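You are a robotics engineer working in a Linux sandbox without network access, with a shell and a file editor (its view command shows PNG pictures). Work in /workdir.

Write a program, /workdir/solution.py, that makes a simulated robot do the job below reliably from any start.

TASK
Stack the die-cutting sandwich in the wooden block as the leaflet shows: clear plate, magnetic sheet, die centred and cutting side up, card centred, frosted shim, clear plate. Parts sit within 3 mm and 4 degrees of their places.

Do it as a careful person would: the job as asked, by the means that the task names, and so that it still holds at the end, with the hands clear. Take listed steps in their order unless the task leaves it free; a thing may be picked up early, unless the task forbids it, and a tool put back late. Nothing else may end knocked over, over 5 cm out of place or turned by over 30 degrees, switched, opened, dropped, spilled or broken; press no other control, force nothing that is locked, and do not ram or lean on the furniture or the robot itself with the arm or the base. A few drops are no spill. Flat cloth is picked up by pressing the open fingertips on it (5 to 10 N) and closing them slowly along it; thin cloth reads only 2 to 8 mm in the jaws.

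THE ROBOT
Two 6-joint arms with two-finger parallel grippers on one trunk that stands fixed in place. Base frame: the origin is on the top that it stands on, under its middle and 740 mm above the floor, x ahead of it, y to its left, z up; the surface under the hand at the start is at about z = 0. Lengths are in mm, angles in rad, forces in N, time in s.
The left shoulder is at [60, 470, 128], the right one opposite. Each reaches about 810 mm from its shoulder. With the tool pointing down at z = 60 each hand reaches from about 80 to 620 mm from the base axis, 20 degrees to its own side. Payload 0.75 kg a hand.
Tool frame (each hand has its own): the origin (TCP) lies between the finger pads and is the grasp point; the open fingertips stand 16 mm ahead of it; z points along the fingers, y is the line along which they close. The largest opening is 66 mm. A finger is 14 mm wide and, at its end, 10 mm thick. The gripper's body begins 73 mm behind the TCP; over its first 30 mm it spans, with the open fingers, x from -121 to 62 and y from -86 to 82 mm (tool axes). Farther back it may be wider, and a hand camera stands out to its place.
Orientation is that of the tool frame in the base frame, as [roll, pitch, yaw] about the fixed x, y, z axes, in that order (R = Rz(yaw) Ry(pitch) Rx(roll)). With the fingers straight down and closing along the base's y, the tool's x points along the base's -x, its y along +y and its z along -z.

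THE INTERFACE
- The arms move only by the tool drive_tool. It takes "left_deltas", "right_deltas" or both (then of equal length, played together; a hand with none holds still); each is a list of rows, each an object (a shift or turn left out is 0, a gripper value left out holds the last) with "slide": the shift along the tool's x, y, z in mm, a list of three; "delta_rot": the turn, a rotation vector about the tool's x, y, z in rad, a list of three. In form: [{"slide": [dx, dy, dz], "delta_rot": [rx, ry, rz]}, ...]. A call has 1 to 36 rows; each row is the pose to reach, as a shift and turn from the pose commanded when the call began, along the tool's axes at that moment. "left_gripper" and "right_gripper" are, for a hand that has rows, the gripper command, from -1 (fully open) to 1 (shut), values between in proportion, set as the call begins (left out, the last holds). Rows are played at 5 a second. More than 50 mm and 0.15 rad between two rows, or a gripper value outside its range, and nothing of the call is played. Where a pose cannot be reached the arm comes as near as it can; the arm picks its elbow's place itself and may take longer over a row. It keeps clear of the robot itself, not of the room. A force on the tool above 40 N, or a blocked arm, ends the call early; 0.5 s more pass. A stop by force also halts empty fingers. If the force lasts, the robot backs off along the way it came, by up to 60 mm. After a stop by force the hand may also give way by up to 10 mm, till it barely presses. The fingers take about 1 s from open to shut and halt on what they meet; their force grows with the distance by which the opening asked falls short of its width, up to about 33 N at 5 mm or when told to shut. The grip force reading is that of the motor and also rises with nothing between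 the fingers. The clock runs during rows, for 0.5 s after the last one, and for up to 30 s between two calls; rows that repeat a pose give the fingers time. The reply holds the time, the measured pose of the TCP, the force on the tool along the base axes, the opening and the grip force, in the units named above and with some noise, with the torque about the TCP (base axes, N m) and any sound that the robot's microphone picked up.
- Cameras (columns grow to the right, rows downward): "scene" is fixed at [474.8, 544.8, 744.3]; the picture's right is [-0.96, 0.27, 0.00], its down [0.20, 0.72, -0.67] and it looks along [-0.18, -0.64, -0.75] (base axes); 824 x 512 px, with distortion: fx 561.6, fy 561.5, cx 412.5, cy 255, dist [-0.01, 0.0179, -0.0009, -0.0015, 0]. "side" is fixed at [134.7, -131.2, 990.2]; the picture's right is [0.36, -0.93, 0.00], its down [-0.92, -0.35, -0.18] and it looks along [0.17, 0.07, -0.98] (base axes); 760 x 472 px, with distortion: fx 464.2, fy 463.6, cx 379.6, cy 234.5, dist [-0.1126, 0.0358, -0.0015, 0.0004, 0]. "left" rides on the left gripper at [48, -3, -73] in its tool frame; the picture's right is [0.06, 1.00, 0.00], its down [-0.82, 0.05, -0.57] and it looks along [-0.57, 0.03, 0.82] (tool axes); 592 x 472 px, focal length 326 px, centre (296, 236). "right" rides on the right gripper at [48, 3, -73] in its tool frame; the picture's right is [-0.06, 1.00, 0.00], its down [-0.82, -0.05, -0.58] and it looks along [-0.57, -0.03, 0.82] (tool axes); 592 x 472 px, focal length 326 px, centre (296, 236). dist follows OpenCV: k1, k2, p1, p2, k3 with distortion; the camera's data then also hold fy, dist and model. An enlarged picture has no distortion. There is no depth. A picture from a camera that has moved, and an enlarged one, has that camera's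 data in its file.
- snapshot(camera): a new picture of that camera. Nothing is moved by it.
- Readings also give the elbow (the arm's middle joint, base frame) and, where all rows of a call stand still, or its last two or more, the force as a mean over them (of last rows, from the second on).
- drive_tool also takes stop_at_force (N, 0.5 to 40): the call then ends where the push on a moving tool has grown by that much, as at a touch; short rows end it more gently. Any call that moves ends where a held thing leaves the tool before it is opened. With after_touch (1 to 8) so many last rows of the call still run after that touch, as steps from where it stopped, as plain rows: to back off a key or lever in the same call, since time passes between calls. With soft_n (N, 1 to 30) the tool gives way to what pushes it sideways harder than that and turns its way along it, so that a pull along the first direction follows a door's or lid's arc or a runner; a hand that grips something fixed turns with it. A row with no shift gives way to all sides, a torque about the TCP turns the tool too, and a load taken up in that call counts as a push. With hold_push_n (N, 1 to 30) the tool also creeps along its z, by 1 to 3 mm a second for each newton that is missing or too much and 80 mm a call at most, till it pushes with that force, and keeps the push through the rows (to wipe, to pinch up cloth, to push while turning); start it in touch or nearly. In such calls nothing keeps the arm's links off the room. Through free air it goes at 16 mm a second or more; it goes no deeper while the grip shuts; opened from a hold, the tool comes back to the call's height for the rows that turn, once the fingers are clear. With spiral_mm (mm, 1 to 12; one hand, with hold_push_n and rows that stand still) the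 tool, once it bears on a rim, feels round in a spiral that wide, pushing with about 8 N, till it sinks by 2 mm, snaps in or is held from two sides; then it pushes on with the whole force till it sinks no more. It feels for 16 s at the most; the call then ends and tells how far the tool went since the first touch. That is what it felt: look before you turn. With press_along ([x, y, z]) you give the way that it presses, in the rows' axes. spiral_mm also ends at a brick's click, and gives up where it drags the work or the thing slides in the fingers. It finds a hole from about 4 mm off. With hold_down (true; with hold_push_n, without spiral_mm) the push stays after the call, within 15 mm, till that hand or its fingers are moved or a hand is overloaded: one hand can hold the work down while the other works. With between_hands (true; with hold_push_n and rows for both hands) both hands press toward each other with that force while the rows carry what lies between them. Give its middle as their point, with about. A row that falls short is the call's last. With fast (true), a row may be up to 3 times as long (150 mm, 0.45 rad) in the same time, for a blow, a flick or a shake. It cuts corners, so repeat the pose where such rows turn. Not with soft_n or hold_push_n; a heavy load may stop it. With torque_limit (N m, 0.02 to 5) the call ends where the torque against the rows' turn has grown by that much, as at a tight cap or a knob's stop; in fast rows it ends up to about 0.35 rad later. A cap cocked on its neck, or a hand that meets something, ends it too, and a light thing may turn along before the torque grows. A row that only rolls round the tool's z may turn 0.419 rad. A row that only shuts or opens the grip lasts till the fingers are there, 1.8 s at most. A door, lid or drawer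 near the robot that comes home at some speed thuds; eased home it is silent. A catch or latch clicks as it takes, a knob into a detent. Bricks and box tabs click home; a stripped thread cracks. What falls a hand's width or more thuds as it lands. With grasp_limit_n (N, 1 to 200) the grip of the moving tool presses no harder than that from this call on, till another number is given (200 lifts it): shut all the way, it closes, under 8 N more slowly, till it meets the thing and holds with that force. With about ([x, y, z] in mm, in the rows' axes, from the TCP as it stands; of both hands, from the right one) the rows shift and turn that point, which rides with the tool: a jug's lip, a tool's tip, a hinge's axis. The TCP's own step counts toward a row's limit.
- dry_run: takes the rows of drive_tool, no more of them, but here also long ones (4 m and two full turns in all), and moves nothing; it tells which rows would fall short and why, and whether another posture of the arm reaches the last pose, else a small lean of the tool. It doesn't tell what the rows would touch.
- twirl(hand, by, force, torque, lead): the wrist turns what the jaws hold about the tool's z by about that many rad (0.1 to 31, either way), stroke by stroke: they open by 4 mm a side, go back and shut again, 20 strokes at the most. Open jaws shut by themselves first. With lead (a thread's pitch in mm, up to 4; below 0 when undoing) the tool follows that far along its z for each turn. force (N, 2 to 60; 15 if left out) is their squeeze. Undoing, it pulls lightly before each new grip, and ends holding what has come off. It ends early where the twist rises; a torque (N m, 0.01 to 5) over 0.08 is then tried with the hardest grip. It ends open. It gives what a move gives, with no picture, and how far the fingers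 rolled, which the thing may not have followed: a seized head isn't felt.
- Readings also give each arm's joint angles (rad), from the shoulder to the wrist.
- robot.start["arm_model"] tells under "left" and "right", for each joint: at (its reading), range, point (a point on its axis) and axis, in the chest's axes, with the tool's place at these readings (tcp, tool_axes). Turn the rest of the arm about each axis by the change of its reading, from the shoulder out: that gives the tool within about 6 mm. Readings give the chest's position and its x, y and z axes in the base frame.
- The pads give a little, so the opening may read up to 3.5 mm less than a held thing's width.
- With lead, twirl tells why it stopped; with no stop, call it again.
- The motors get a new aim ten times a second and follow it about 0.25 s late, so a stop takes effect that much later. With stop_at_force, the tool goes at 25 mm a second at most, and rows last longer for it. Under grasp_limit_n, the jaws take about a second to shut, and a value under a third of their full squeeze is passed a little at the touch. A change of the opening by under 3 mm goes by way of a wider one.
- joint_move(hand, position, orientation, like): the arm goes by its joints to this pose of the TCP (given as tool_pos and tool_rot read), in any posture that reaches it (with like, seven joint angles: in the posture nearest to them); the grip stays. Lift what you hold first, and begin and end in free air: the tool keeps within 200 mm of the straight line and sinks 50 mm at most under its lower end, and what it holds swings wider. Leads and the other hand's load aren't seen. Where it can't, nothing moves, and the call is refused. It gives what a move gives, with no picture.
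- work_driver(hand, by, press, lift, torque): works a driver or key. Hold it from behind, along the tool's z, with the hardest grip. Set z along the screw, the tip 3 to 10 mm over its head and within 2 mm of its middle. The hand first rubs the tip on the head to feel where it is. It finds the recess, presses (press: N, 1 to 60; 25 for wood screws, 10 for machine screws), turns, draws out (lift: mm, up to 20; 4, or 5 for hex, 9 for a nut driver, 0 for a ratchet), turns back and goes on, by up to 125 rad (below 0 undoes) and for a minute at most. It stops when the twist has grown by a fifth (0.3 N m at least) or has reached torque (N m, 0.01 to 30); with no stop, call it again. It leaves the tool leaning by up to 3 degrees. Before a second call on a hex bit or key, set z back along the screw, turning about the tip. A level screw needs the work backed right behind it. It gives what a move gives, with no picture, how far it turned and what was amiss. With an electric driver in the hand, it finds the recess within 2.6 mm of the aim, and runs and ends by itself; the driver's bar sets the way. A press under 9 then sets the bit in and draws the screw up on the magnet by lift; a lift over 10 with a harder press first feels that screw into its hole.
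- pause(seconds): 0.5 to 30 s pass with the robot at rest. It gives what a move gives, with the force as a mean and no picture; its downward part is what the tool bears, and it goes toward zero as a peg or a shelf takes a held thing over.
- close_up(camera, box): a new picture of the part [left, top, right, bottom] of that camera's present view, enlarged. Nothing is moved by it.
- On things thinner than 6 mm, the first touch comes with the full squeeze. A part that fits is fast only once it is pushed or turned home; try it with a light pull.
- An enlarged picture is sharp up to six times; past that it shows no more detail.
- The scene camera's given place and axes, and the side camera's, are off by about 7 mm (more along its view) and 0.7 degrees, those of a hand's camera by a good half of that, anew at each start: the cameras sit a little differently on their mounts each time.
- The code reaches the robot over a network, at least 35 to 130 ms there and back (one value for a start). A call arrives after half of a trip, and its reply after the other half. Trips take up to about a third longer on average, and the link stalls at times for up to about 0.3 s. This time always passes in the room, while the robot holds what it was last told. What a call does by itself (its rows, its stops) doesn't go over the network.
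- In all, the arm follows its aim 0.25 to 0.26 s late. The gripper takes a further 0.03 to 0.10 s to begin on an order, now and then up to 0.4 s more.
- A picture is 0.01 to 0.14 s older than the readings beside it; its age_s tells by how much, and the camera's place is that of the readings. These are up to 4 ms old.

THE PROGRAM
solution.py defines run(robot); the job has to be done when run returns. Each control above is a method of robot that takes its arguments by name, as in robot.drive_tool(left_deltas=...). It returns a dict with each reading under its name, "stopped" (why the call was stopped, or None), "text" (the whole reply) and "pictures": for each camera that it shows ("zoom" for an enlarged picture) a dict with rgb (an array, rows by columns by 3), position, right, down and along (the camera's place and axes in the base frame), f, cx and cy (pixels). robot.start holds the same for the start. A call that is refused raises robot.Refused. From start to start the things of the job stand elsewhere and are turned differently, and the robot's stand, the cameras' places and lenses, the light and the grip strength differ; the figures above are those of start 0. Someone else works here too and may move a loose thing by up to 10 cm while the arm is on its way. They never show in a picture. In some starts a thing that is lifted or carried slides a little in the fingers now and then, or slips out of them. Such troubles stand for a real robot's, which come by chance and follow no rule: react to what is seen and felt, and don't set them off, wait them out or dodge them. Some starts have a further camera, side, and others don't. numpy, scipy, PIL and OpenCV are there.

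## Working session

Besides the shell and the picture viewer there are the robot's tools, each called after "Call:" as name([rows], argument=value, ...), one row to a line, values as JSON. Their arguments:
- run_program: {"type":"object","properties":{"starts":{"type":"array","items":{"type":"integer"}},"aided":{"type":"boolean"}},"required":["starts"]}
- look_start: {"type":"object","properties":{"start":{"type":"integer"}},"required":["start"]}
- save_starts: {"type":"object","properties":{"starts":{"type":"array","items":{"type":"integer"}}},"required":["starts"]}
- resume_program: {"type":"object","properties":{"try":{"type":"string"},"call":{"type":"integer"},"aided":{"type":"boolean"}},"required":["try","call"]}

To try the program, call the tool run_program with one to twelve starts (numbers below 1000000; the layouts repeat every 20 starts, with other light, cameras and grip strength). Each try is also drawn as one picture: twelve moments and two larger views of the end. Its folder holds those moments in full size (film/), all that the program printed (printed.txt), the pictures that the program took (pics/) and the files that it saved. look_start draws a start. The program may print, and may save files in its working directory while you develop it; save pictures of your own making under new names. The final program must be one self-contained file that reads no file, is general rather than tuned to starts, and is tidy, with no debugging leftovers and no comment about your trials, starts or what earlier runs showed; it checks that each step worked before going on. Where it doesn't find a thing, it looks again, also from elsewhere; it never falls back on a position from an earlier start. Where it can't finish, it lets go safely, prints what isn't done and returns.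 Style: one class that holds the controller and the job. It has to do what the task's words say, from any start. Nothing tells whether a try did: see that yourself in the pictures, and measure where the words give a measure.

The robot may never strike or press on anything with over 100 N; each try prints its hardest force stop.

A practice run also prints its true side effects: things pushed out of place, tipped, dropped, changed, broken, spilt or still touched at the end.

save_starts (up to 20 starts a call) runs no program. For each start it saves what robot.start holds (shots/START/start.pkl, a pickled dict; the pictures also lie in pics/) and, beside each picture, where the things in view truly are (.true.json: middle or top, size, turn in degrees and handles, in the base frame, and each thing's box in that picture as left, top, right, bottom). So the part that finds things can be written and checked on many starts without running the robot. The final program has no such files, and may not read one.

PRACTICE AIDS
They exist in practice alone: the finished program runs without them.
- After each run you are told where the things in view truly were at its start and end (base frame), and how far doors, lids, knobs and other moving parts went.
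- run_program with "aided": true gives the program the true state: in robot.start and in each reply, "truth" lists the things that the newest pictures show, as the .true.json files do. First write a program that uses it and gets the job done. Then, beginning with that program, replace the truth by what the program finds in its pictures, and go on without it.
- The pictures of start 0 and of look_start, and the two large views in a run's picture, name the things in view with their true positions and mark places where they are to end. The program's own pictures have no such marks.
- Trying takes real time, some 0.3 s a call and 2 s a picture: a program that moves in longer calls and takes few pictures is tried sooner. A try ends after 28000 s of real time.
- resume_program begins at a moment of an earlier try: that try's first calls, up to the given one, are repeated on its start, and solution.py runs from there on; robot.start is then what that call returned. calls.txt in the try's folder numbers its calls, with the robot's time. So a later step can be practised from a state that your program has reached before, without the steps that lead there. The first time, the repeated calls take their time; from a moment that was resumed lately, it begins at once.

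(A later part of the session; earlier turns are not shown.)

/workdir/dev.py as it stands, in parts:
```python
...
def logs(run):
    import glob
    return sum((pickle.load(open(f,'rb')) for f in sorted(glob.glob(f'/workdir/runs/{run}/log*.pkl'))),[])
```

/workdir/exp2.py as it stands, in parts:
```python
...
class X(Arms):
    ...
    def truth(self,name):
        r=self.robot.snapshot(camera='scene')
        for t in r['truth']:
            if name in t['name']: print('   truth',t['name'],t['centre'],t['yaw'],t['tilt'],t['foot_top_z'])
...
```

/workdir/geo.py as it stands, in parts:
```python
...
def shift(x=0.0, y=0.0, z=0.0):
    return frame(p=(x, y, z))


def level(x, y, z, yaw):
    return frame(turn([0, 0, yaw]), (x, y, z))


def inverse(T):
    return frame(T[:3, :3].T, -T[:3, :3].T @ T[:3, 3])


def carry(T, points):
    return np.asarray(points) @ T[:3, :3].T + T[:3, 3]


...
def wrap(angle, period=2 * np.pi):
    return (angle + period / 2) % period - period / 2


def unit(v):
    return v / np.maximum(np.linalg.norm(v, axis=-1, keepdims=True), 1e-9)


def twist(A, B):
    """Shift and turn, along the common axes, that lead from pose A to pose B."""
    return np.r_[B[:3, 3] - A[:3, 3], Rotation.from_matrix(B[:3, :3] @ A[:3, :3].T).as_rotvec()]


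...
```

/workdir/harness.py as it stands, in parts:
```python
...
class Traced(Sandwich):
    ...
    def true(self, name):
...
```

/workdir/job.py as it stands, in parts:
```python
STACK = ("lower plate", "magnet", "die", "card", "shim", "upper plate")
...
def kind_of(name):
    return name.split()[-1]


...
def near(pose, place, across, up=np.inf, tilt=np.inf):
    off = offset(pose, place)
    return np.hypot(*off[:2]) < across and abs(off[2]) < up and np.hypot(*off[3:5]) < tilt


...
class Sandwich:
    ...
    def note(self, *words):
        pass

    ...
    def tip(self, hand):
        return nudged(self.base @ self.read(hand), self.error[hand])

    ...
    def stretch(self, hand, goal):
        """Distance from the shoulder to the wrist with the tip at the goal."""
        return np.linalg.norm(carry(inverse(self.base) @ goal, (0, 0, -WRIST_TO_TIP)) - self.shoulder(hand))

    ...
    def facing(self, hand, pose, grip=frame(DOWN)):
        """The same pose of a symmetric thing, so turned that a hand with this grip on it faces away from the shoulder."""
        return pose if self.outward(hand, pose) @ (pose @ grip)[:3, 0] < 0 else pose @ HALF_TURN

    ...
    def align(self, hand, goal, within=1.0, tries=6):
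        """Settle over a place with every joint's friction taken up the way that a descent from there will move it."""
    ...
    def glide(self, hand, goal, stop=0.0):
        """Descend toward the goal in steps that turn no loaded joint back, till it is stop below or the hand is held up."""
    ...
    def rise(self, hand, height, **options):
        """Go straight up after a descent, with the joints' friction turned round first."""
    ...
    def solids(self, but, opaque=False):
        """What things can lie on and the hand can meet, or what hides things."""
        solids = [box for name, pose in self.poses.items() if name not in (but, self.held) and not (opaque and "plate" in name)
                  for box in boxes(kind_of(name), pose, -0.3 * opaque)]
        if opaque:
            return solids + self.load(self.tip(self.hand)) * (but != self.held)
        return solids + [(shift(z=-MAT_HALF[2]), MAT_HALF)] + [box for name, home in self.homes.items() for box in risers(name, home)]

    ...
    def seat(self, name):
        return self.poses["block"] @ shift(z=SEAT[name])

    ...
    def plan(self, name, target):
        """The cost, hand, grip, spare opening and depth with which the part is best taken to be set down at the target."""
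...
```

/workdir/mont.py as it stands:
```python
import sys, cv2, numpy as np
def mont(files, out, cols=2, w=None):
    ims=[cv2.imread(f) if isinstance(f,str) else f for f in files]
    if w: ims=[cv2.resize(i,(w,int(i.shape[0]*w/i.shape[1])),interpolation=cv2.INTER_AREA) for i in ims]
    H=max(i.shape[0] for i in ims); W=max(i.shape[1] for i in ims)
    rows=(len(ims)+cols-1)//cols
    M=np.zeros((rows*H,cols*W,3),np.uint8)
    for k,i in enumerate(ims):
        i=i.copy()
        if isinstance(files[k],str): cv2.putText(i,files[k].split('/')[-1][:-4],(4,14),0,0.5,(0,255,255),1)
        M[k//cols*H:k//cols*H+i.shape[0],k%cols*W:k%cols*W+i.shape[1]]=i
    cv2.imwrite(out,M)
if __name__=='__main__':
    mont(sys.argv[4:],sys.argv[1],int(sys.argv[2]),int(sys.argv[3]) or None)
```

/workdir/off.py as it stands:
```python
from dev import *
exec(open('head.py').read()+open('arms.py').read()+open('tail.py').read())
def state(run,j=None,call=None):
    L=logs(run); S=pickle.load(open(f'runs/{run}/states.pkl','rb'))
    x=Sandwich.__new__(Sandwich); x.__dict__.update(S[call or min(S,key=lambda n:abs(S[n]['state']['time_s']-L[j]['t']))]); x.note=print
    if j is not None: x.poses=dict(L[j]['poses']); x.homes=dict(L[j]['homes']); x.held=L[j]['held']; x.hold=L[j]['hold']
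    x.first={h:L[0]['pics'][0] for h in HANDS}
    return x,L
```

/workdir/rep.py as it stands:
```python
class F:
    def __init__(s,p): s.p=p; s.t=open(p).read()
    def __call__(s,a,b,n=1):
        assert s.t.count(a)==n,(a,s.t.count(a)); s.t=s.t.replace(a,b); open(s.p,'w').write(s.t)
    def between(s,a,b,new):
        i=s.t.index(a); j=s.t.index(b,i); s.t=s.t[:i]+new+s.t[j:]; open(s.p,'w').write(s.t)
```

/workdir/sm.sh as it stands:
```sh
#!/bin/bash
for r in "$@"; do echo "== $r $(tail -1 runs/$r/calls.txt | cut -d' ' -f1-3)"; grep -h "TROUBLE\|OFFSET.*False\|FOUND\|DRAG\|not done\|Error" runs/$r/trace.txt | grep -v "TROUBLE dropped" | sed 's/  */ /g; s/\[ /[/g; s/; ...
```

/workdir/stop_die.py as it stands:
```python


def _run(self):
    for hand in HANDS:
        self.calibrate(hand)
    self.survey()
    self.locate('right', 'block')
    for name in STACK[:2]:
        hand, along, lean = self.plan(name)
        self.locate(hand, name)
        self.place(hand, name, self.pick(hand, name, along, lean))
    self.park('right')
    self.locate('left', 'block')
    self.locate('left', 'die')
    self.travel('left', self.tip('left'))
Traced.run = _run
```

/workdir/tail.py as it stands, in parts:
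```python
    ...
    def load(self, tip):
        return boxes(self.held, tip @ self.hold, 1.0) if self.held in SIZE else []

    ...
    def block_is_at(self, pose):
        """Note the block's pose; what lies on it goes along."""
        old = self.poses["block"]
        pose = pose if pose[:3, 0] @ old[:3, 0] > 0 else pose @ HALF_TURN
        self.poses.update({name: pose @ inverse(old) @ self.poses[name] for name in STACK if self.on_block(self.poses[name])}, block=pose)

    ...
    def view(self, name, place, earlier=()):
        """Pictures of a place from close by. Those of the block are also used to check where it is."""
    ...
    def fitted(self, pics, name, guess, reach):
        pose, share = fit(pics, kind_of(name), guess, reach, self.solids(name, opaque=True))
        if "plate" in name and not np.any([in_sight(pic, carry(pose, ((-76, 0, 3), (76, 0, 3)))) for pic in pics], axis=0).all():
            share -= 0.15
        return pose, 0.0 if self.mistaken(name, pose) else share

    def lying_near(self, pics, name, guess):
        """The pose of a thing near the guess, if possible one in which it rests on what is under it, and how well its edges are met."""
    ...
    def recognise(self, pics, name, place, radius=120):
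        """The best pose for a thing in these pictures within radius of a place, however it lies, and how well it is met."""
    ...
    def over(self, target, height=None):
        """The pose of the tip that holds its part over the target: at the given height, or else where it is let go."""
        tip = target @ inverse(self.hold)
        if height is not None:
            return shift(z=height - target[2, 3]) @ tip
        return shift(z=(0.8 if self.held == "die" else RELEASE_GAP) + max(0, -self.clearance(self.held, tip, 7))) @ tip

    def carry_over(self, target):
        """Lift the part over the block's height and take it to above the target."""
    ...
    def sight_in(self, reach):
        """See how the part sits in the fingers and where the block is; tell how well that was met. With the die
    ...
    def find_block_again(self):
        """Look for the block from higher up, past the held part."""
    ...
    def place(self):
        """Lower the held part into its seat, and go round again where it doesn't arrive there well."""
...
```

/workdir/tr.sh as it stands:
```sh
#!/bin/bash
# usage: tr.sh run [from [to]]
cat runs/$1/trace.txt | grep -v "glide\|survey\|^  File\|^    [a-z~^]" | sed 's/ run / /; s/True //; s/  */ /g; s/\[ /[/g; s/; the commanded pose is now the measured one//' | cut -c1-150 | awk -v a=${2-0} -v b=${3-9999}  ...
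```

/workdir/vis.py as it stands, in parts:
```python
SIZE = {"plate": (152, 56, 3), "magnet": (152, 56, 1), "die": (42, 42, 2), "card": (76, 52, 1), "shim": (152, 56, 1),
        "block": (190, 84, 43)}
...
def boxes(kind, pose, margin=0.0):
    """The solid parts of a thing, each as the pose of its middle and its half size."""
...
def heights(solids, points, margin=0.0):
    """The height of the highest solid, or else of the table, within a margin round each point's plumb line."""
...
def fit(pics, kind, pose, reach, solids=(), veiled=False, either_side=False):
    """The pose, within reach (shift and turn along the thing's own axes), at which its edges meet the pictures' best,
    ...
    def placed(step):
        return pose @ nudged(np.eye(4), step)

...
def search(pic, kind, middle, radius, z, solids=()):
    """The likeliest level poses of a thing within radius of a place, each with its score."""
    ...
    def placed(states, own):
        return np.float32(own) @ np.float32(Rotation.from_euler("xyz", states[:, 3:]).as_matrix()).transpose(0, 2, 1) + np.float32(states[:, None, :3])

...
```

View /workdir/tmp/j1.png

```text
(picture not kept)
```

```bash
cd /workdir && cat dev.py; grep -h "guide" runs/04[57]*/trace.txt | awk '{print $NF}' | sort -n | awk '{a[int($1*10)]++} END{for(k=0;k<=10;k++) print k/10, a[k]}'; grep "guide" runs/04[57]*/trace.txt | awk '$NF<0.7' | grep -v 404 | cut -c1-140
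```

```text
import pickle,sys,time
exec(open('/workdir/geo.py').read()+open('/workdir/vis.py').read())
np.set_printoptions(precision=2,suppress=True,linewidth=220)
from mont import mont
def draw(pic,kind,T,solids=(),scale=2,img=None,col=(0,0,255)):
    if img is None: img=cv2.resize(pic['rgb'][:,:,::-1],None,fx=scale,fy=scale,interpolation=cv2.INTER_CUBIC)
    view=inverse(pic['pose'])@T; P,_=outline(kind,inverse(view)[:3,3])
    k=in_sight(pic,carry(T,P),list(solids)+(boxes(kind,T,-0.3) if kind=='block' else []))
    for u,v in pixels(pic,carry(view,P[k])): cv2.circle(img,(int(u*scale*16-8),int(v*scale*16-8)),18,col,-1,cv2.LINE_AA,4)
    return img
def rel(A,B):
    D=inverse(A)@B; return np.r_[D[:3,3],np.degrees(Rotation.from_matrix(D[:3,:3]).as_rotvec())]

def logs(run):
    import glob
    return sum((pickle.load(open(f,'rb')) for f in sorted(glob.glob(f'/workdir/runs/{run}/log*.pkl'))),[])
0 16
0.1 
0.2 1
0.3 4
0.4 6
0.5 10
0.6 32
0.7 63
0.8 102
0.9 100
1 9
runs/045_start200/trace.txt:88 guide block [-0.07  0.14  0.    0.    0.   -0.  ] 0.6
runs/045_start200/trace.txt:160 guide block [ 0.03 -0.01  0.    0.    0.    0.  ] 0.38
runs/045_start200/trace.txt:245 guide block [-0.18 -0.76  0.    0.    0.    0.01] 0.68
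runs/045_start200/trace.txt:657 guide block [-0.23  0.14  0.    0.    0.   -0.  ] 0.53
runs/045_start204/trace.txt:118 guide block [-0.45 -0.45  0.    0.    0.    0.  ] 0.56
runs/045_start204/trace.txt:130 guide block [ 0.09  0.38  0.    0.    0.   -0.  ] 0.6
runs/045_start204/trace.txt:306 guide block [-0.33  0.23  0.    0.    0.   -0.  ] 0.43
runs/045_start204/trace.txt:515 guide block [-2.39  1.11  0.    0.    0.   -0.  ] 0.68
runs/045_start204/trace.txt:519 guide block [-0.36  0.27  0.    0.    0.   -0.  ] 0.54
runs/045_start204/trace.txt:564 guide magnet [ 0.59 -0.15  0.    0.    0.    0.  ] 0.66
runs/045_start204/trace.txt:581 guide magnet [-0.12  0.03  0.    0.    0.    0.  ] 0.53
runs/045_start204/trace.txt:646 guide magnet [ 0.62 -0.18  0.    0.    0.    0.  ] 0.61
runs/045_start204/trace.txt:714 guide magnet [-0.06  0.03  0.    0.    0.    0.  ] 0.3
runs/045_start204/trace.txt:780 guide magnet [ 0.57 -0.17  0.    0.    0.    0.  ] 0.67
runs/045_start204/trace.txt:785 guide magnet [0.06 0.09 0.   0.   0.   0.  ] 0.67
runs/045_start204/trace.txt:798 guide magnet [-0.05 -0.1   0.    0.    0.   -0.  ] 0.67
runs/045_start204/trace.txt:802 guide magnet [0.12 0.02 0.   0.   0.   0.  ] 0.62
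runs/045_start204/trace.txt:996 guide block [ 1.27 -0.47  0.    0.    0.    0.  ] 0.58
runs/045_start221/trace.txt:470 guide block [ 0.07  0.04  0.    0.    0.   -0.  ] 0.69
runs/045_start227/trace.txt:80 guide block [-0.   -0.32  0.    0.    0.    0.  ] 0.59
runs/045_start227/trace.txt:96 guide block [-0.01 -0.41  0.    0.    0.    0.  ] 0.56
runs/045_start227/trace.txt:471 guide block [ 0.22  0.7   0.    0.    0.   -0.  ] 0.4
runs/045_start228/trace.txt:201 guide magnet [-0.03 -0.05  0.    0.    0.   -0.  ] 0.68
runs/045_start228/trace.txt:242 guide magnet [ 0.09 -0.01  0.    0.    0.    0.01] 0.65
runs/045_start228/trace.txt:249 guide magnet [-0.07 -0.03  0.    0.    0.    0.  ] 0.69
runs/045_start228/trace.txt:631 guide block [ 0.1  -0.07  0.    0.    0.   -0.  ] 0.68
runs/045_start233/trace.txt:140 guide block [-0.01  0.11  0.    0.    0.   -0.  ] 0.67
runs/045_start233/trace.txt:591 guide block [ 0.03  0.41  0.    0.    0.   -0.  ] 0.57
runs/047_start402/trace.txt:75 guide block [ 0.09 -0.25  0.    0.    0.    0.  ] 0.68
runs/047_start403/trace.txt:370 guide block [-0.    1.02  0.    0.    0.    0.  ] 0.62
runs/047_start403/trace.txt:386 guide block [0.04 0.18 0.   0.   0.   0.  ] 0.52
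runs/047_start405/trace.txt:82 guide block [-0.32  0.06  0.    0.    0.   -0.  ] 0.69
runs/047_start406/trace.txt:85 guide block [2.02 2.57 0.   0.   0.   0.01] 0.41
runs/047_start406/trace.txt:150 guide block [ 0.46 -0.12  0.    0.    0.    0.01] 0.69
runs/047_start406/trace.txt:253 guide magnet [-0.02 -0.52  0.    0.    0.   -0.  ] 0.45
runs/047_start406/trace.txt:270 guide magnet [ 0.08 -0.34  0.    0.    0.   -0.  ] 0.58
runs/047_start406/trace.txt:273 guide magnet [-0.04  0.05  0.    0.    0.    0.  ] 0.61
runs/047_start406/trace.txt:397 guide block [ 0.23  0.11  0.    0.    0.   -0.  ] 0.66
runs/047_start411/trace.txt:631 guide block [-0.08 -0.28  0.    0.    0.    0.  ] 0.69
runs/047_start411/trace.txt:637 guide block [ 0.18  0.02  0.    0.    0.   -0.  ] 0.66
runs/047_start411/trace.txt:1283 guide block [-0.15  0.06  0.    0.    0.   -0.  ] 0.63
runs/047_start411/trace.txt:1395 guide block [-0.12 -0.05  0.    0.    0.    0.  ] 0.68
runs/047_start414/trace.txt:356 guide block [ 0.11  0.56  0.    0.    0.   -0.  ] 0.36
runs/047_start414/trace.txt:369 guide block [ 2.01 -1.26 -0.02  0.   -0.    0.  ] 0.31
runs/047_start414/trace.txt:435 guide block [-0.06  0.34  0.    0.    0.    0.  ] 0.45
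runs/047_start414/trace.txt:463 guide block [-0.16  0.26  0.    0.    0.    0.  ] 0.69
runs/047_start416/trace.txt:82 guide block [ 0.09 -0.13  0.    0.    0.    0.  ] 0.69
runs/047_start416/trace.txt:330 guide block [-0.01 -0.24  0.    0.    0.   -0.  ] 0.69
runs/047_start416/trace.txt:335 guide block [ 0.05  0.02  0.    0.    0.   -0.  ] 0.63
runs/047_start417/trace.txt:428 guide block [ 0.21  0.4   0.    0.    0.   -0.  ] 0.4
runs/047_start417/trace.txt:492 guide block [ 0.19  0.66  0.    0.    0.   -0.  ] 0.6
```

```bash
cd /workdir && cat > t45.py <<'E'
from off import *
import glob
def screens(l,guide,rims):
    s=[b for n,p in l['poses'].items() if n not in (guide,l['held']) and 'plate' not in n for b in boxes(kind_of(n),p,-0.3)]
    T=l['tip']@l['hold']
    if l['held'] in SIZE: s+=boxes(l['held'],T,1.0)
    elif rims: s+=[(T@shift(*m*(76,28,0)+(0,0,1.5)),np.abs(m)[[1,0,2]]*(76,28,0)+(0.6,0.6,1.8)) for m in np.array([(1,0,0),(-1,0,0),(0,1,0),(0,-1,0)])]
    return s
for run in sorted(glob.glob('runs/047*')+glob.glob('runs/045*')):
    run=run[5:]; L=logs(run); row=[]
    for j,l in enumerate(L):
        if 'sight_in' not in l['who'] or 'plate' not in l['held']: continue
        r=[fit(l['pics'],'block',l['poses']['block'],(3,3,0,0,0,.02),screens(l,'block',k),either_side=True) for k in (0,1)]
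        row.append('%.2f>%.2f(%.1f)'%(r[0][1],r[1][1],np.linalg.norm(twist(r[0][0],r[1][0])[:2])))
    print(run[4:],' '.join(row[:9]),flush=True)
E
time python t45.py
```

```text
start200 0.60>0.77(0.0) 0.38>0.69(0.2) 0.70>0.72(0.2) 0.79>0.79(0.0) 0.68>0.79(0.2) 0.81>0.81(0.0) 0.84>0.85(0.0) 0.71>0.78(0.0) 0.82>0.84(0.0)
start204 0.71>0.64(1.4) 0.55>0.54(0.0) 0.60>0.76(0.1) 0.70>0.68(0.1) 0.74>0.76(0.3) 0.72>0.75(0.8) 0.57>0.60(0.0) 0.73>0.76(0.2) 0.68>0.72(0.4)
start212 0.84>0.88(0.0) 0.83>0.83(0.0) 0.70>0.70(0.0) 0.82>0.85(0.0)
start221 0.82>0.86(0.0) 0.87>0.87(0.0) 0.82>0.84(0.0) 0.70>0.70(0.0)
start227 0.59>0.78(0.0) 0.56>0.78(0.0) 0.75>0.75(0.0) 0.40>0.70(0.5) 0.71>0.82(0.1) 0.83>0.87(0.0)
start228 0.75>0.75(0.0) 0.82>0.82(0.0) 0.75>0.88(0.0) 0.69>0.79(0.0)
start233 0.67>0.68(0.1) 0.83>0.83(0.0) 0.77>0.79(0.0) 0.82>0.82(0.0) 0.57>0.85(0.1) 0.80>0.84(0.1) 0.85>0.92(0.0)
start239 0.85>0.96(0.0) 0.86>0.86(0.0) 0.79>0.82(0.0) 0.88>0.92(0.0)
start402 0.68>0.87(0.0) 0.80>0.80(0.0) 0.86>0.94(0.2) 0.74>0.74(0.0) 0.76>0.89(0.0) 0.76>0.76(0.0) 0.81>0.83(0.0) 0.88>0.90(0.0)
start403 0.74>0.97(0.0) 0.85>0.85(0.0) 0.62>0.75(0.9) 0.52>0.75(0.0) 0.87>0.91(0.1)
start404 0.83>0.93(0.1) 0.69>0.69(0.0)
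start405 0.69>0.78(0.0) 0.74>0.74(0.0) 0.90>0.92(0.0) 0.79>0.85(0.1)
start406 0.41>0.25(3.4) 0.69>0.69(0.7) 0.78>0.78(0.0) 0.66>0.76(0.1) 0.85>0.88(0.0)
start410 0.73>0.93(0.0) 0.80>0.80(0.0) 0.79>0.81(0.0) 0.89>0.90(0.0)
start411 0.77>0.77(0.0) 0.79>0.79(0.0) 0.63>0.65(0.1) 0.68>0.70(0.0) 0.70>0.72(0.0)
start414 0.77>0.93(0.1) 0.81>0.81(0.0) 0.36>0.63(0.3) 0.31>0.29(2.3) 0.45>0.66(0.0) 0.76>0.77(0.0) 0.80>0.81(0.0) 0.69>0.70(0.0) 0.81>0.71(0.3)
start416 0.69>0.63(0.1) 0.80>0.80(0.0) 0.76>0.76(0.0) 0.73>0.77(0.0)
start417 0.73>0.71(0.0) 0.73>0.73(0.0) 0.75>0.92(0.1) 0.78>0.78(0.0) 0.40>0.67(0.3) 0.73>0.68(0.1) 0.60>0.92(0.8)
real	0m52.798s
user	1m38.868s
sys	0m2.210s
```

```bash
cd /workdir && cp tail.py tail_v7.py && cp vis.py vis_v7.py && cp arms.py arms_v7.py && cp head.py head_v7.py && python - <<'E'
from rep import F
r=F('tail.py')
r('''    def load(self, tip):
        return boxes(self.held, tip @ self.hold, 1.0) if self.held in SIZE else []
''','''    def load(self, tip):
        """What of the held part hides things: of a clear plate, only its rim."""
        if self.held is None or "plate" not in self.held:
            return boxes(self.held, tip @ self.hold, 1.0) if self.held else []
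        return [(tip @ self.hold @ shift(x, y, 1.5), np.array([0.6 if x else 76, 0.6 if y else 28, 1.8]))
                for x, y in ((76, 0), (-76, 0), (0, 28), (0, -28))]
''')
E
cat > t46.py <<'E'
from off import *
import glob
for run in sorted(glob.glob('runs/047*')+glob.glob('runs/045*')):
    run=run[5:]; L=logs(run); n=0
    for j,l in enumerate(L):
        if 'find_block_again' not in l['who']: continue
        n+=1
        if n>5: break
        x,_=state(run,j); x.note=lambda *a:None; x.tip=lambda h:l['tip']
        pics=l['pics']; place=x.poses['block']
        b=l['board']; W=inverse(level(*b['centre'][:2],9,wrap(np.radians(b['yaw']),np.pi/2)))
        t=[t for t in l['things'] if 'block' in t['name']][0]; c=carry(W,t['centre'])
        gs=search(pics[-1],'block',place[:3,3],150,0,x.load(l['tip']))
        out=[]
        for reach in (12,28):
            o=[x.fitted(pics,'block',g,(reach,12,0,0,0,.12)) for _,g in gs]
            p,s=max(o,key=lambda a:a[1]); out.append('%.2f(%.0f)'%(s,np.linalg.norm(p[:2,3]-c[:2])))
        p,s=x.lying_near(pics,'block',place); out.append('place %.2f(%.0f)'%(s,np.linalg.norm(p[:2,3]-c[:2])))
        print(run,j,l['held'],*out,'guess off',[round(np.linalg.norm(g[:2,3]-c[:2])) for _,g in gs],flush=True)
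E
time python t46.py
```

```text
045_start200 8 lower plate 0.46(11) 0.81(0) place 0.81(0) guess off [16, 68, 118, 34]
045_start200 16 lower plate 0.36(12) 0.81(0) place 0.81(0) guess off [16, 68, 119, 34]
045_start204 11 lower plate 0.45(10) 0.74(0) place 0.78(1) guess off [18, 68, 32, 133]
045_start204 51 die 0.42(151) 0.74(0) place 0.77(1) guess off [17, 138, 86, 98]
045_start204 59 die 0.42(151) 0.73(1) place 0.76(1) guess off [17, 145, 98, 86]
045_start204 67 die 0.47(151) 0.74(0) place 0.76(1) guess off [19, 144, 97, 85]
045_start227 8 lower plate 0.86(1) 0.86(1) place 0.86(1) guess off [16, 67, 35, 118]
045_start227 58 upper plate 0.88(1) 0.88(1) place 0.88(1) guess off [12, 64, 39, 115]
045_start233 68 upper plate 0.22(14) 0.84(1) place 0.84(1) guess off [18, 69, 35, 120]
047_start403 51 upper plate 0.76(1) 0.76(1) place 0.77(1) guess off [9, 59, 41, 109]
047_start404 16 magnet 0.44(151) 0.83(1) place 0.88(0) guess off [149, 25, 82, 97]
047_start404 24 magnet 0.43(12) 0.75(1) place 0.72(1) guess off [145, 101, 19, 94]
047_start404 32 magnet 0.45(151) 0.45(151) place 0.81(1) guess off [151, 126, 91, 36]
047_start404 40 magnet 0.45(151) 0.43(151) place 0.86(1) guess off [149, 82, 32, 97]
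047_start404 51 magnet 0.44(13) 0.74(1) place 0.81(0) guess off [151, 27, 91, 101]
047_start406 8 lower plate 0.37(139) 0.80(0) place 0.28(18) guess off [17, 35, 78, 129]
047_start406 31 die 0.92(1) 0.91(1) place 0.91(1) guess off [13, 119, 65, 98]
047_start411 115 upper plate 0.33(23) 0.88(1) place 0.88(1) guess off [14, 64, 36, 128]
047_start414 46 upper plate 0.44(11) 0.76(0) place 0.75(0) guess off [17, 67, 33, 131]
047_start414 57 upper plate 0.80(0) 0.80(0) place 0.80(0) guess off [7, 57, 43, 131]
047_start417 57 upper plate 0.80(0) 0.80(0) place 0.80(0) guess off [13, 64, 38, 115]
real	1m20.864s
user	1m59.562s
sys	0m3.880s
```

```bash
cd /workdir && python - <<'E'
from rep import F
r=F('tail.py')
r('''        pose, share = self.fitted(pics, name, guess, (12, 12, 0, 0, 0, 0.12))
''','''        pose, share = self.fitted(pics, name, guess, (28 if kind == "block" else 12, 12, 0, 0, 0, 0.12))
''')
r('''            guesses = search(pics[-1], kind, place[:3, 3], radius + 30, 0, self.load(self.tip(self.hand)))
            return max((self.lying_near(pics, name, guess) for _, guess in guesses), key=lambda option: option[1])
''','''            guesses = [guess for _, guess in search(pics[-1], kind, place[:3, 3], radius + 30, 0, self.load(self.tip(self.hand)))]
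            return max((self.lying_near(pics, name, guess) for guess in (place, *guesses)), key=lambda option: option[1])
''')
r('either_side=True','half_hidden=True')
r=F('vis.py')
r('''def fit(pics, kind, pose, reach, solids=(), veiled=False, either_side=False):
    """The pose, within reach (shift and turn along the thing's own axes), at which its edges meet the pictures' best,
    and the share of the edges in sight that do so."""
''','''def fit(pics, kind, pose, reach, solids=(), veiled=False, half_hidden=False):
    """The pose, within reach (shift and turn along the thing's own axes), at which its edges meet the pictures' best,
    and the share of the edges in sight that do so. Where much is expected to be hidden, too few edges count as a half."""
''')
r('''            return pose, 0.0
''','''            return pose, 0.5 * half_hidden
''',2)
r('''    groups = [side == 0, side != 0] if either_side or kind in ("block", "plate") else [side == 0, side > 0, side < 0]
    return placed(step), min(met[group].sum() / max(group.sum(), 10) for group in groups)
''','''    groups = [side == 0, side != 0] if half_hidden or kind in ("block", "plate") else [side == 0, side > 0, side < 0]
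    return placed(step), min(0.5 if half_hidden and group.sum() < 10 else met[group].sum() / max(group.sum(), 10) for group in groups)
''')
E
cat > t47.py <<'E'
import pickle,glob,numpy as np
seen=set()
for f in sorted(glob.glob('runs/*/truth.pkl')):
    try: t0,T=pickle.load(open(f,'rb'))
    except Exception as e: continue
    last=None; run=f.split('/')[1]
    for row in T:
        b=[t for t in row[3] if 'block' in t['name']]; bd=[t for t in row[3] if 'board' in t['name']]
        if bd: board=bd[0]
        if not b: continue
        c=np.array(b[0]['centre'][:2]); 
        if last is not None and np.linalg.norm(c-last[0])>12:
            key=run.split('start')[1]
            if key not in seen: print(run,'t',row[2],'from',last[0]-board['centre'][:2],last[1],'to',c-board['centre'][:2],b[0]['yaw'],'board',board['centre'][:2])
            seen.add(key)
        last=(c,b[0]['yaw'])
print(len({f.split('start')[1] for f in glob.glob('runs/*/truth.pkl')}))
E
python t47.py; python - <<'E'
import json,glob
for s in range(20):
    f=glob.glob(f'/workdir/shots/{s}/pics/*scene*.true.json')
    if not f: continue
    T=json.load(open(f[0])); T=T if isinstance(T,list) else T.get('things',T)
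    g=lambda k:[t for t in T if k in t['name']][0]
    try: print(s,'board',g('board')['centre'][:2],g('board')['yaw'],'block',g('block')['centre'][:2],g('block')['yaw'])
    except Exception as e: print(s,e)
E
```

```text
020_start10 t 20.8 from [-45.   0.] -90.0 to [-98.  17.] -89.0 board [270.0, 70.0]
020_start7 t 24.2 from [-38.  19.] -99.0 to [-81.   3.] -99.0 board [259.0, 0.0]
033_start12 t 27.2 from [-45.   1.] -92.0 to [-88.  -4.] -89.0 board [265.0, 65.0]
033_start17 t 1053.4 from [-88.  23.] -82.0 to [-97.  57.] -80.0 board [356.0, 19.0]
046_start310 t 54.5 from [-45.   0.] -90.0 to [-107.   23.] -95.0 board [270.0, 70.0]
047_start406 t 54.0 from [-49. -14.] 78.0 to [-19. -17.] 79.0 board [270.0, 70.0]
57
0 board [366.0, -31.0] -89.0 block [299.0, -50.0] -13.0
1 board [242.0, 79.0] -95.0 block [166.0, 103.0] -26.0
2 list index out of range
3 board [257.0, 43.0] -88.0 block [175.0, 16.0] 93.0
4 board [355.0, 59.0] -92.0 block [262.0, 98.0] -19.0
5 board [269.0, 73.0] -91.0 block [202.0, 20.0] -174.0
6 board [270.0, 70.0] -90.0 block [221.0, 56.0] 78.0
7 board [259.0, 0.0] -90.0 block [221.0, 19.0] -99.0
8 board [270.0, 70.0] -90.0 block [200.0, 84.0] 58.0
9 board [270.0, 70.0] -90.0 block [201.0, 49.0] 171.0
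10 board [270.0, 70.0] -90.0 block [225.0, 70.0] -90.0
11 board [266.0, 72.0] -92.0 block [221.0, 73.0] -92.0
12 board [265.0, 65.0] -92.0 block [220.0, 66.0] -92.0
13 board [335.0, 38.0] -96.0 block [263.0, 64.0] 134.0
14 board [319.0, 4.0] -90.0 block [274.0, 5.0] -90.0
15 board [269.0, 64.0] -90.0 block [224.0, 64.0] -90.0
16 board [264.0, 67.0] -88.0 block [220.0, 66.0] -88.0
17 board [356.0, 19.0] -91.0 block [269.0, 40.0] -81.0
18 board [270.0, 70.0] -90.0 block [225.0, 70.0] -90.0
19 board [350.0, 46.0] -90.0 block [225.0, 38.0] 76.0
```

```bash
cd /workdir && cat > t48.py <<'E'
from off import *
import glob,os
runs={}
for f in sorted(glob.glob('runs/*/states.pkl')):
    run=f.split('/')[1]
    if int(run[:3])>=36: runs[int(run.split('start')[1])%20]=run
rng=np.random.default_rng(1)
for lay,run in sorted(runs.items()):
    S=pickle.load(open(f'runs/{run}/states.pkl','rb'))
    ks=[k for k in sorted(S) if S[k]['homes']]
    if not ks: continue
    x=Sandwich.__new__(Sandwich); x.__dict__.update(S[ks[min(4,len(ks)-1)]]); x.note=lambda *a:None
    B=x.poses['block']; P0=dict(x.poses); row=[]
    for k in range(7):
        for _ in range(50):
            d=np.zeros(2) if k==0 else 70*unit(rng.normal(size=2))
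            b=shift(*d)@B
            pts=carry(b,np.mgrid[-95:96:10,-42:43:12,0:1].reshape(3,-1).T)
            x.poses=dict(P0)
            if k==0 or (heights(x.solids('block'),pts,5)<0.5).all() and abs(b[0,3])<135: break
        else: continue
        worst=(0,'')
        for name in STACK:
            x.poses=dict(P0); x.poses['block']=b
            for n in STACK[:STACK.index(name)]: x.poses[n]=x.seat(n)
            cost,hand,grip,op,depth=x.plan(name,x.seat(name))
            if hand is None: worst=(999,name); continue
            tgt=x.facing(hand,x.seat(name),grip)
            s=x.stretch(hand,shift(z=53-tgt[2,3])@tgt@grip); s0=x.stretch(hand,shift(z=12)@x.facing(hand,x.poses[name],grip)@grip)
            worst=max(worst,(round(max(s,s0)),'%s%s%d'%(name[:2],hand[0],np.degrees(np.arcsin(grip[0,2])))))
        row.append('%d %s'%worst)
    print(lay,run,' | '.join(row),flush=True)
E
time python t48.py
```

```text
0 045_start200 564 dil-3 | 556 dil2 | 564 mar5 | 556 dil2 | 564 dil-3 | 565 upl19 | 558 mar5
1 045_start221 578 mal19 | 531 mar0 | 530 mar0 | 578 mal19 | 531 mar0 | 538 mar5 | 578 mal19
2 047_start402 557 dir-1 | 557 dir-1 | 514 upl0 | 514 upl0 | 516 upl0 | 506 dil0 | 506 dil0
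3 047_start403 547 car5 | 548 cal0 | 548 cal0 | 535 cal5 | 548 cal0 | 548 cal0 | 548 cal0
4 047_start404 583 mal40 | 568 cal10 | 568 cal10 | 573 mar5 | 568 cal10 | 566 mar0 | 568 cal10
5 047_start405 535 cal0 | 551 mar5 | 567 mar10 | 541 mar5 | 574 mar10 | 548 mar5 | 565 mar10
6 047_start406 547 cal0 | 547 cal0 | 547 cal0 | 547 cal0 | 547 cal0 | 547 cal0 | 547 cal0
7 045_start227 520 mar5 | 521 car0 | 530 mar0 | 521 car0 | 531 mar0 | 523 upl0 | 521 car0
8 045_start228 546 cal0 | 546 cal0 | 546 cal0 | 546 cal0 | 546 cal0 | 546 cal0 | 546 cal0
9 036_start209 557 mar5 | 576 mal25 | 538 cal0 | 576 mal25 | 576 mal25 | 580 mar0 | 576 mal25
10 047_start410 543 cal0 | 543 cal0 | 543 cal0 | 543 cal0 | 543 cal0 | 543 cal0 | 543 cal0
11 047_start411 532 cal0 | 540 mar14 | 532 cal0 | 532 lor10 | 533 mar10 | 532 cal0 | 534 mar5
12 045_start212 549 cal0 | 549 cal0 | 549 car5 | 549 cal0 | 549 cal0 | 549 cal0 | 552 car5
13 046_start313 570 mar14 | 579 mar25 | 553 car10 | 550 car10 | 553 car10 | 578 mar19 | 574 mar25
14 047_start414 541 car5 | 543 car5 | 543 car5 | 543 car5 | 543 car5 | 543 car5 | 543 car5
15 044_start215 999 lower plate
16 047_start416 542 cal0 | 542 cal0 | 542 cal0 | 542 cal0 | 544 mar10 | 542 cal0 | 542 cal0
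17 047_start417 554 car10 | 557 car10 | 564 cal14 | 557 car10 | 546 dil0 | 562 cal14 | 551 car14
18 046_start318 546 cal0 | 546 cal0 | 546 cal0 | 546 cal0 | 546 cal0 | 546 cal0 | 546 cal0
19 045_start239 559 car14 | 559 car14 | 559 car14 | 559 car14 | 559 cal14 | 559 car14 | 556 car14
real	1m24.100s
user	1m24.025s
sys	0m0.224s
```

```bash
cd /workdir && ls -d runs/*start*15; ./tr.sh 044_start215 0 60 | head -20; N=10 ./sm.sh 044_start215; grep survey runs/044_start215/trace.txt
```

```text
runs/033_start15
runs/035_start115
runs/036_start215
runs/037_start215
runs/038_start215
runs/039_start215
runs/044_start215
 >> 1 snapshot block (224.0, 62.0, 31.0, -90.0, 0)
 >> 1 snapshot sheet (-1.0 1.0) z [38.0, 39.0] yaw 0 tilt 0
 >> 1 snapshot die (-1.0 0.0) z [41.0, 44.0] yaw 0 tilt 1
 >> 1 snapshot plate (-1.0 0.0) z [35.0, 38.0] yaw 0 tilt 0
== 044_start215 178 255.7 s
```

```bash
cd /workdir && cp vis_v7.py vis.py && python - <<'E'
from rep import F
r=F('tail.py')
r('half_hidden=True','either_side=True')
r.between('''    def find_block_again(self):''','''            self.glide(hand, self.over(self.seat(name)), stop=5.0)''','''    def find_block_again(self):
        """Look for the block from higher up, past the held part, and tell whether it was found."""
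        self.rise(self.hand, 20)
        pics = self.view("block", self.poses["block"])
        pose, share = self.recognise(pics, "block", self.poses["block"])
        self.note("block again", twist(self.poses["block"], pose), share)
        if share > 0.55:
            self.block_is_at(pose)
        return share > 0.55

    def place(self):
        """Lower the held part into its seat, and go round again where it doesn't arrive there well."""
        hand, name, confirmed = self.hand, self.held, False
        for attempt in range(6):
            block = self.poses["block"] = self.facing(hand, self.poses["block"], inverse(self.hold))
            if self.stretch(hand, self.over(self.seat(name), 53)) > 592:
                break
            hop = name in ("die", "card") and near(self.tip(hand) @ self.hold, self.seat(name), 10, 12)
            self.rise(hand, 16) if hop else self.carry_over(self.seat(name))
            self.align(hand, self.over(self.seat(name), 47 if hop else 53))
            if self.sight_in(3) < 0.65 and not confirmed:
                if not self.find_block_again():
                    self.unsure.append("block")
                    break
                confirmed = near(self.poses["block"], block, 3)
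                continue
''')
E
./tr.sh 047_start411 95 500 | grep "plan\|settle\|jaws\|shut\|rise\|held\|TROUBLE\|FOUND\|slid" | cut -c1-130
```

```text
97 settle [-44.09 -8.17 28.65]
99 jaws [-43.67 -8.26 28.15]
101 jaws [-43.37 -7.71 27.86]
103 rise [-43.7 -7.79 45.75] 62.8
104 plan magnet 2.83 right [-7.6 0. 1.27] [15. 0.] 180.0 12 7.0
108 plan magnet 2.83 right [-7.6 0. 1.27] [15. 0.] 180.0 12 7.0
122 settle [55.11 -217.46 1.75]
124 jaws [54.39 -216.94 1.96]
124 shut magnet 55.0 [0.76 -0.08 -7.31] 8.0
127 rise [55. -215.72 55.85] 55.0
 !! 64 drive_tool stopped in row 10 (right hand): the held thing left the tool []
TROUBLE the right arm was stopped: stopped in row 10 (right hand): the held thing left the tool
148 FOUND magnet #13-14 [35, -166, 8] -89 16 TRUE ([36, -167, 8], -89, 16)
148 plan magnet 39.46 left [-38. -2.18 -7.5 ] [0. -16.2] 180.0 12 0.0
148 plan magnet 29.9 right [-15.2 2.18 -7.5 ] [0. 16.2] 180.0 12 0.0
167 plan magnet 39.46 left [-38. -2.18 -7.5 ] [0. -16.2] 180.0 12 0.0
167 plan magnet 29.9 right [-15.2 2.18 -7.5 ] [0. 16.2] 180.0 12 0.0
191 settle [36.12 -181.72 0.1 ]
194 jaws [36.4 -180.63 0.09]
194 shut magnet 52.8 [0.46 -0.03 0.27] 0
 !! 86 drive_tool stopped in row 5 (right hand): the held thing left the tool []
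TROUBLE the right arm was stopped: stopped in row 5 (right hand): the held thing left the tool
202 jaws [46.81 -180.54 9.94]
220 FOUND magnet #18-19 [24, -165, 6] 84 11 TRUE ([24, -165, 6], 85, 11)
220 plan magnet 32.67 right [-14.29 1.03 -4.33] [9.81 11.04] 180.0 12 0.0
220 plan magnet 29.15 right [-15.2 1. -5.19] [0. 10.87] 180.0 12 0.0
254 settle [22.4 -179.91 0.46]
257 jaws [20.85 -178.71 0.25]
257 shut magnet 54.0 [0.86 -0.09 0.44] 0
 !! 111 drive_tool stopped in row 6 (right hand): the held thing left the tool []
TROUBLE the right arm was stopped: stopped in row 6 (right hand): the held thing left the tool
264 jaws [25.11 -180.07 1.63]
282 FOUND magnet #22-23 [7, -164, 0] 81 0 TRUE ([7, -165, 1], 81, 0)
282 plan magnet 18.69 right [-15.2 0. 0. ] [0. 0.] 180.0 12 0.0
282 plan magnet 10.85 right [-15.2 0. 0. ] [0. 0.] 180.0 12 0.0
315 settle [4.4 -179.84 0.4 ]
318 jaws [3.5 -179.14 0.39]
318 shut magnet 55.4 [0.41 0.02 0.39] 0.0
 !! 137 drive_tool stopped in row 10 (right hand): the held thing left the tool []
TROUBLE the right arm was stopped: stopped in row 10 (right hand): the held thing left the tool
339 FOUND magnet #26-27 [3, -167, 0] 79 0 TRUE ([3, -168, 1], 79, 0)
339 plan magnet 18.3 right [-7.6 0. 0. ] [0. 0.] 180.0 12 0.0
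339 plan magnet 8.34 right [-7.6 0. 0. ] [0. 0.] 180.0 12 0.0
370 settle [1.33 -174.99 0.2 ]
373 jaws [2.98 -174.85 0.09]
373 shut magnet 55.5 [0.47 0.09 0.09] 0.0
 !! 157 drive_tool stopped in row 10 (right hand): the held thing left the tool []
TROUBLE the right arm was stopped: stopped in row 10 (right hand): the held thing left the tool
395 FOUND magnet #30-31 [0, -171, 0] 76 0 TRUE ([1, -172, 1], 76, 0)
395 plan magnet 18.3 right [-7.6 0. 0. ] [0. 0.] 180.0 12 0.0
395 plan magnet 8.34 right [-7.6 0. 0. ] [0. 0.] 180.0 12 0.0
425 settle [-2.33 -178.93 0.42]
428 jaws [-1.94 -178.6 0.42]
428 shut magnet 55.3 [0.3 -0.03 0.42] 0.0
431 rise [-2.54 -178.31 57.14] 55.0
432 slid? [-3.46 -0. -2.96 -0.18 4.73 0.05] 0.0 0.0
432 held [0. 0.04 0.03 -0. -0.03 0.02] 0.0 55.0
 !! 181 drive_tool stopped in row 2 (right hand): the held thing left the tool []
TROUBLE the right arm was stopped: stopped in row 2 (right hand): the held thing left the tool
440 plan magnet 2.82 right [-7.6 0. 1.27] [15. 0.] 180.0 12 7.0
452 settle [48.89 -218.87 1.83]
455 jaws [49.2 -219.49 1.63]
455 shut magnet 54.9 [-1.28 0.08 -7.63] 8.0
457 rise [49.43 -219.25 57.03] 54.9
461 held [0.52 0.03 -0.7 -0. 0.04 -0.08] 0.97 54.9
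466 held [-0.18 -0.04 0.11 0. -0.05 -0.02] 0.95 54.9
470 held [-0.24 0.04 -0.06 -0. -0.05 -0.02] 0.98 54.9
476 settle [-45.8 -9.1 32.95]
477 jaws [-45.83 -9.1 32.95]
479 jaws [-46.23 -9.32 32.95]
481 rise [-47.09 -9.35 53.95] 62.6
498 FOUND magnet #41-42 [-46, 0, 29] -90 0 TRUE ([-46, -1, 30], -90, 0)
498 plan die 0.74 left [0. 0. 0.] [0. 0.] -105.0 12 5.5
```

```bash
cd /workdir && grep -l "SQUEEZE\|grasp_limit" e?.py exp*.py die.py stop_die.py drop.py; cat drop.py resume.sh; cat e8.py; grep -h "shut" runs/0[34]*/trace.txt | awk '$NF<1.3' | wc -l
```

```text
e1.py
e3.py
e6.py
e8.py
exp2.py


_plain = run
def run(robot):
    import random
    r = random.Random(int(robot.start['left_tool_pos'][0] * 10))
    for name in STACK:
        DROPS[name] = [round(r.uniform(0.0, 1.0), 2)]
    _plain(robot)
#!/bin/bash
# usage: resume.sh run call expfile
cd /workdir; cat head.py arms.py tail.py > job.py; cat geo.py vis.py job.py harness.py $3 > solution.py
python - <<P >> solution.py
import pickle
S=pickle.load(open('runs/$1/states.pkl','rb')); print('\nRESUME =',pickle.dumps(S[$2]))
P


def where(x, tag):
    pics = x.look(x.hand)
    b = x.poses['block']
    guess = x.tip(x.hand) @ x.hold
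    pose, share = fit(pics[:1], 'die', guess, (7, 7, 7, 0, 0, 0.1))
    t = [t for t in x.robot.things if 'die' in t['name']]
    print('WHERE', tag, 'in hand', (inverse(x.tip(x.hand)) @ pose)[:3, 3], 'in block', offset(pose, x.seat('die'))[:3], round(share, 2), 'tip', x.tip(x.hand)[:3, 3], 'gap', x.gap(x.hand), x.state[x.hand + '_gripper_force'], [(q['centre'], q['foot_top_z'], q['tilt']) for q in t])


def experiment(x):
    h = x.hand
    where(x, 'start')
    if VARIANT == 0:
        x.set_jaws(h, 49)
    if VARIANT == 1:
        x.set_jaws(h, 0, grasp_limit_n=1)
        where(x, 'soft')
        x.set_jaws(h, 49)
    if VARIANT == 2:
        x.set_jaws(h, 42.8)
        where(x, 'loose')
        x.set_jaws(h, 49)
    if VARIANT == 3:
        x.set_jaws(h, 66)
    where(x, 'open')


def experiment(x):
    h = x.hand
    where(x, 'start')
    x.see_held(x.look(h))
    goal = shift(z=-x.press) @ x.seat('die') @ inverse(x.hold) if 0 else None
    here = x.tip(h)
    left = offset(here @ x.hold, x.seat('die'))[2]
    x.glide(h, shift(z=-left - 0.7) @ here)
    x.settle(h)
    where(x, 'down')
    if VARIANT:
        x.set_jaws(h, 0, grasp_limit_n=1)
        where(x, 'soft')
    x.set_jaws(h, 49)
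    where(x, 'open')
    x.rise(h, 20)
    where(x, 'up')
64
```

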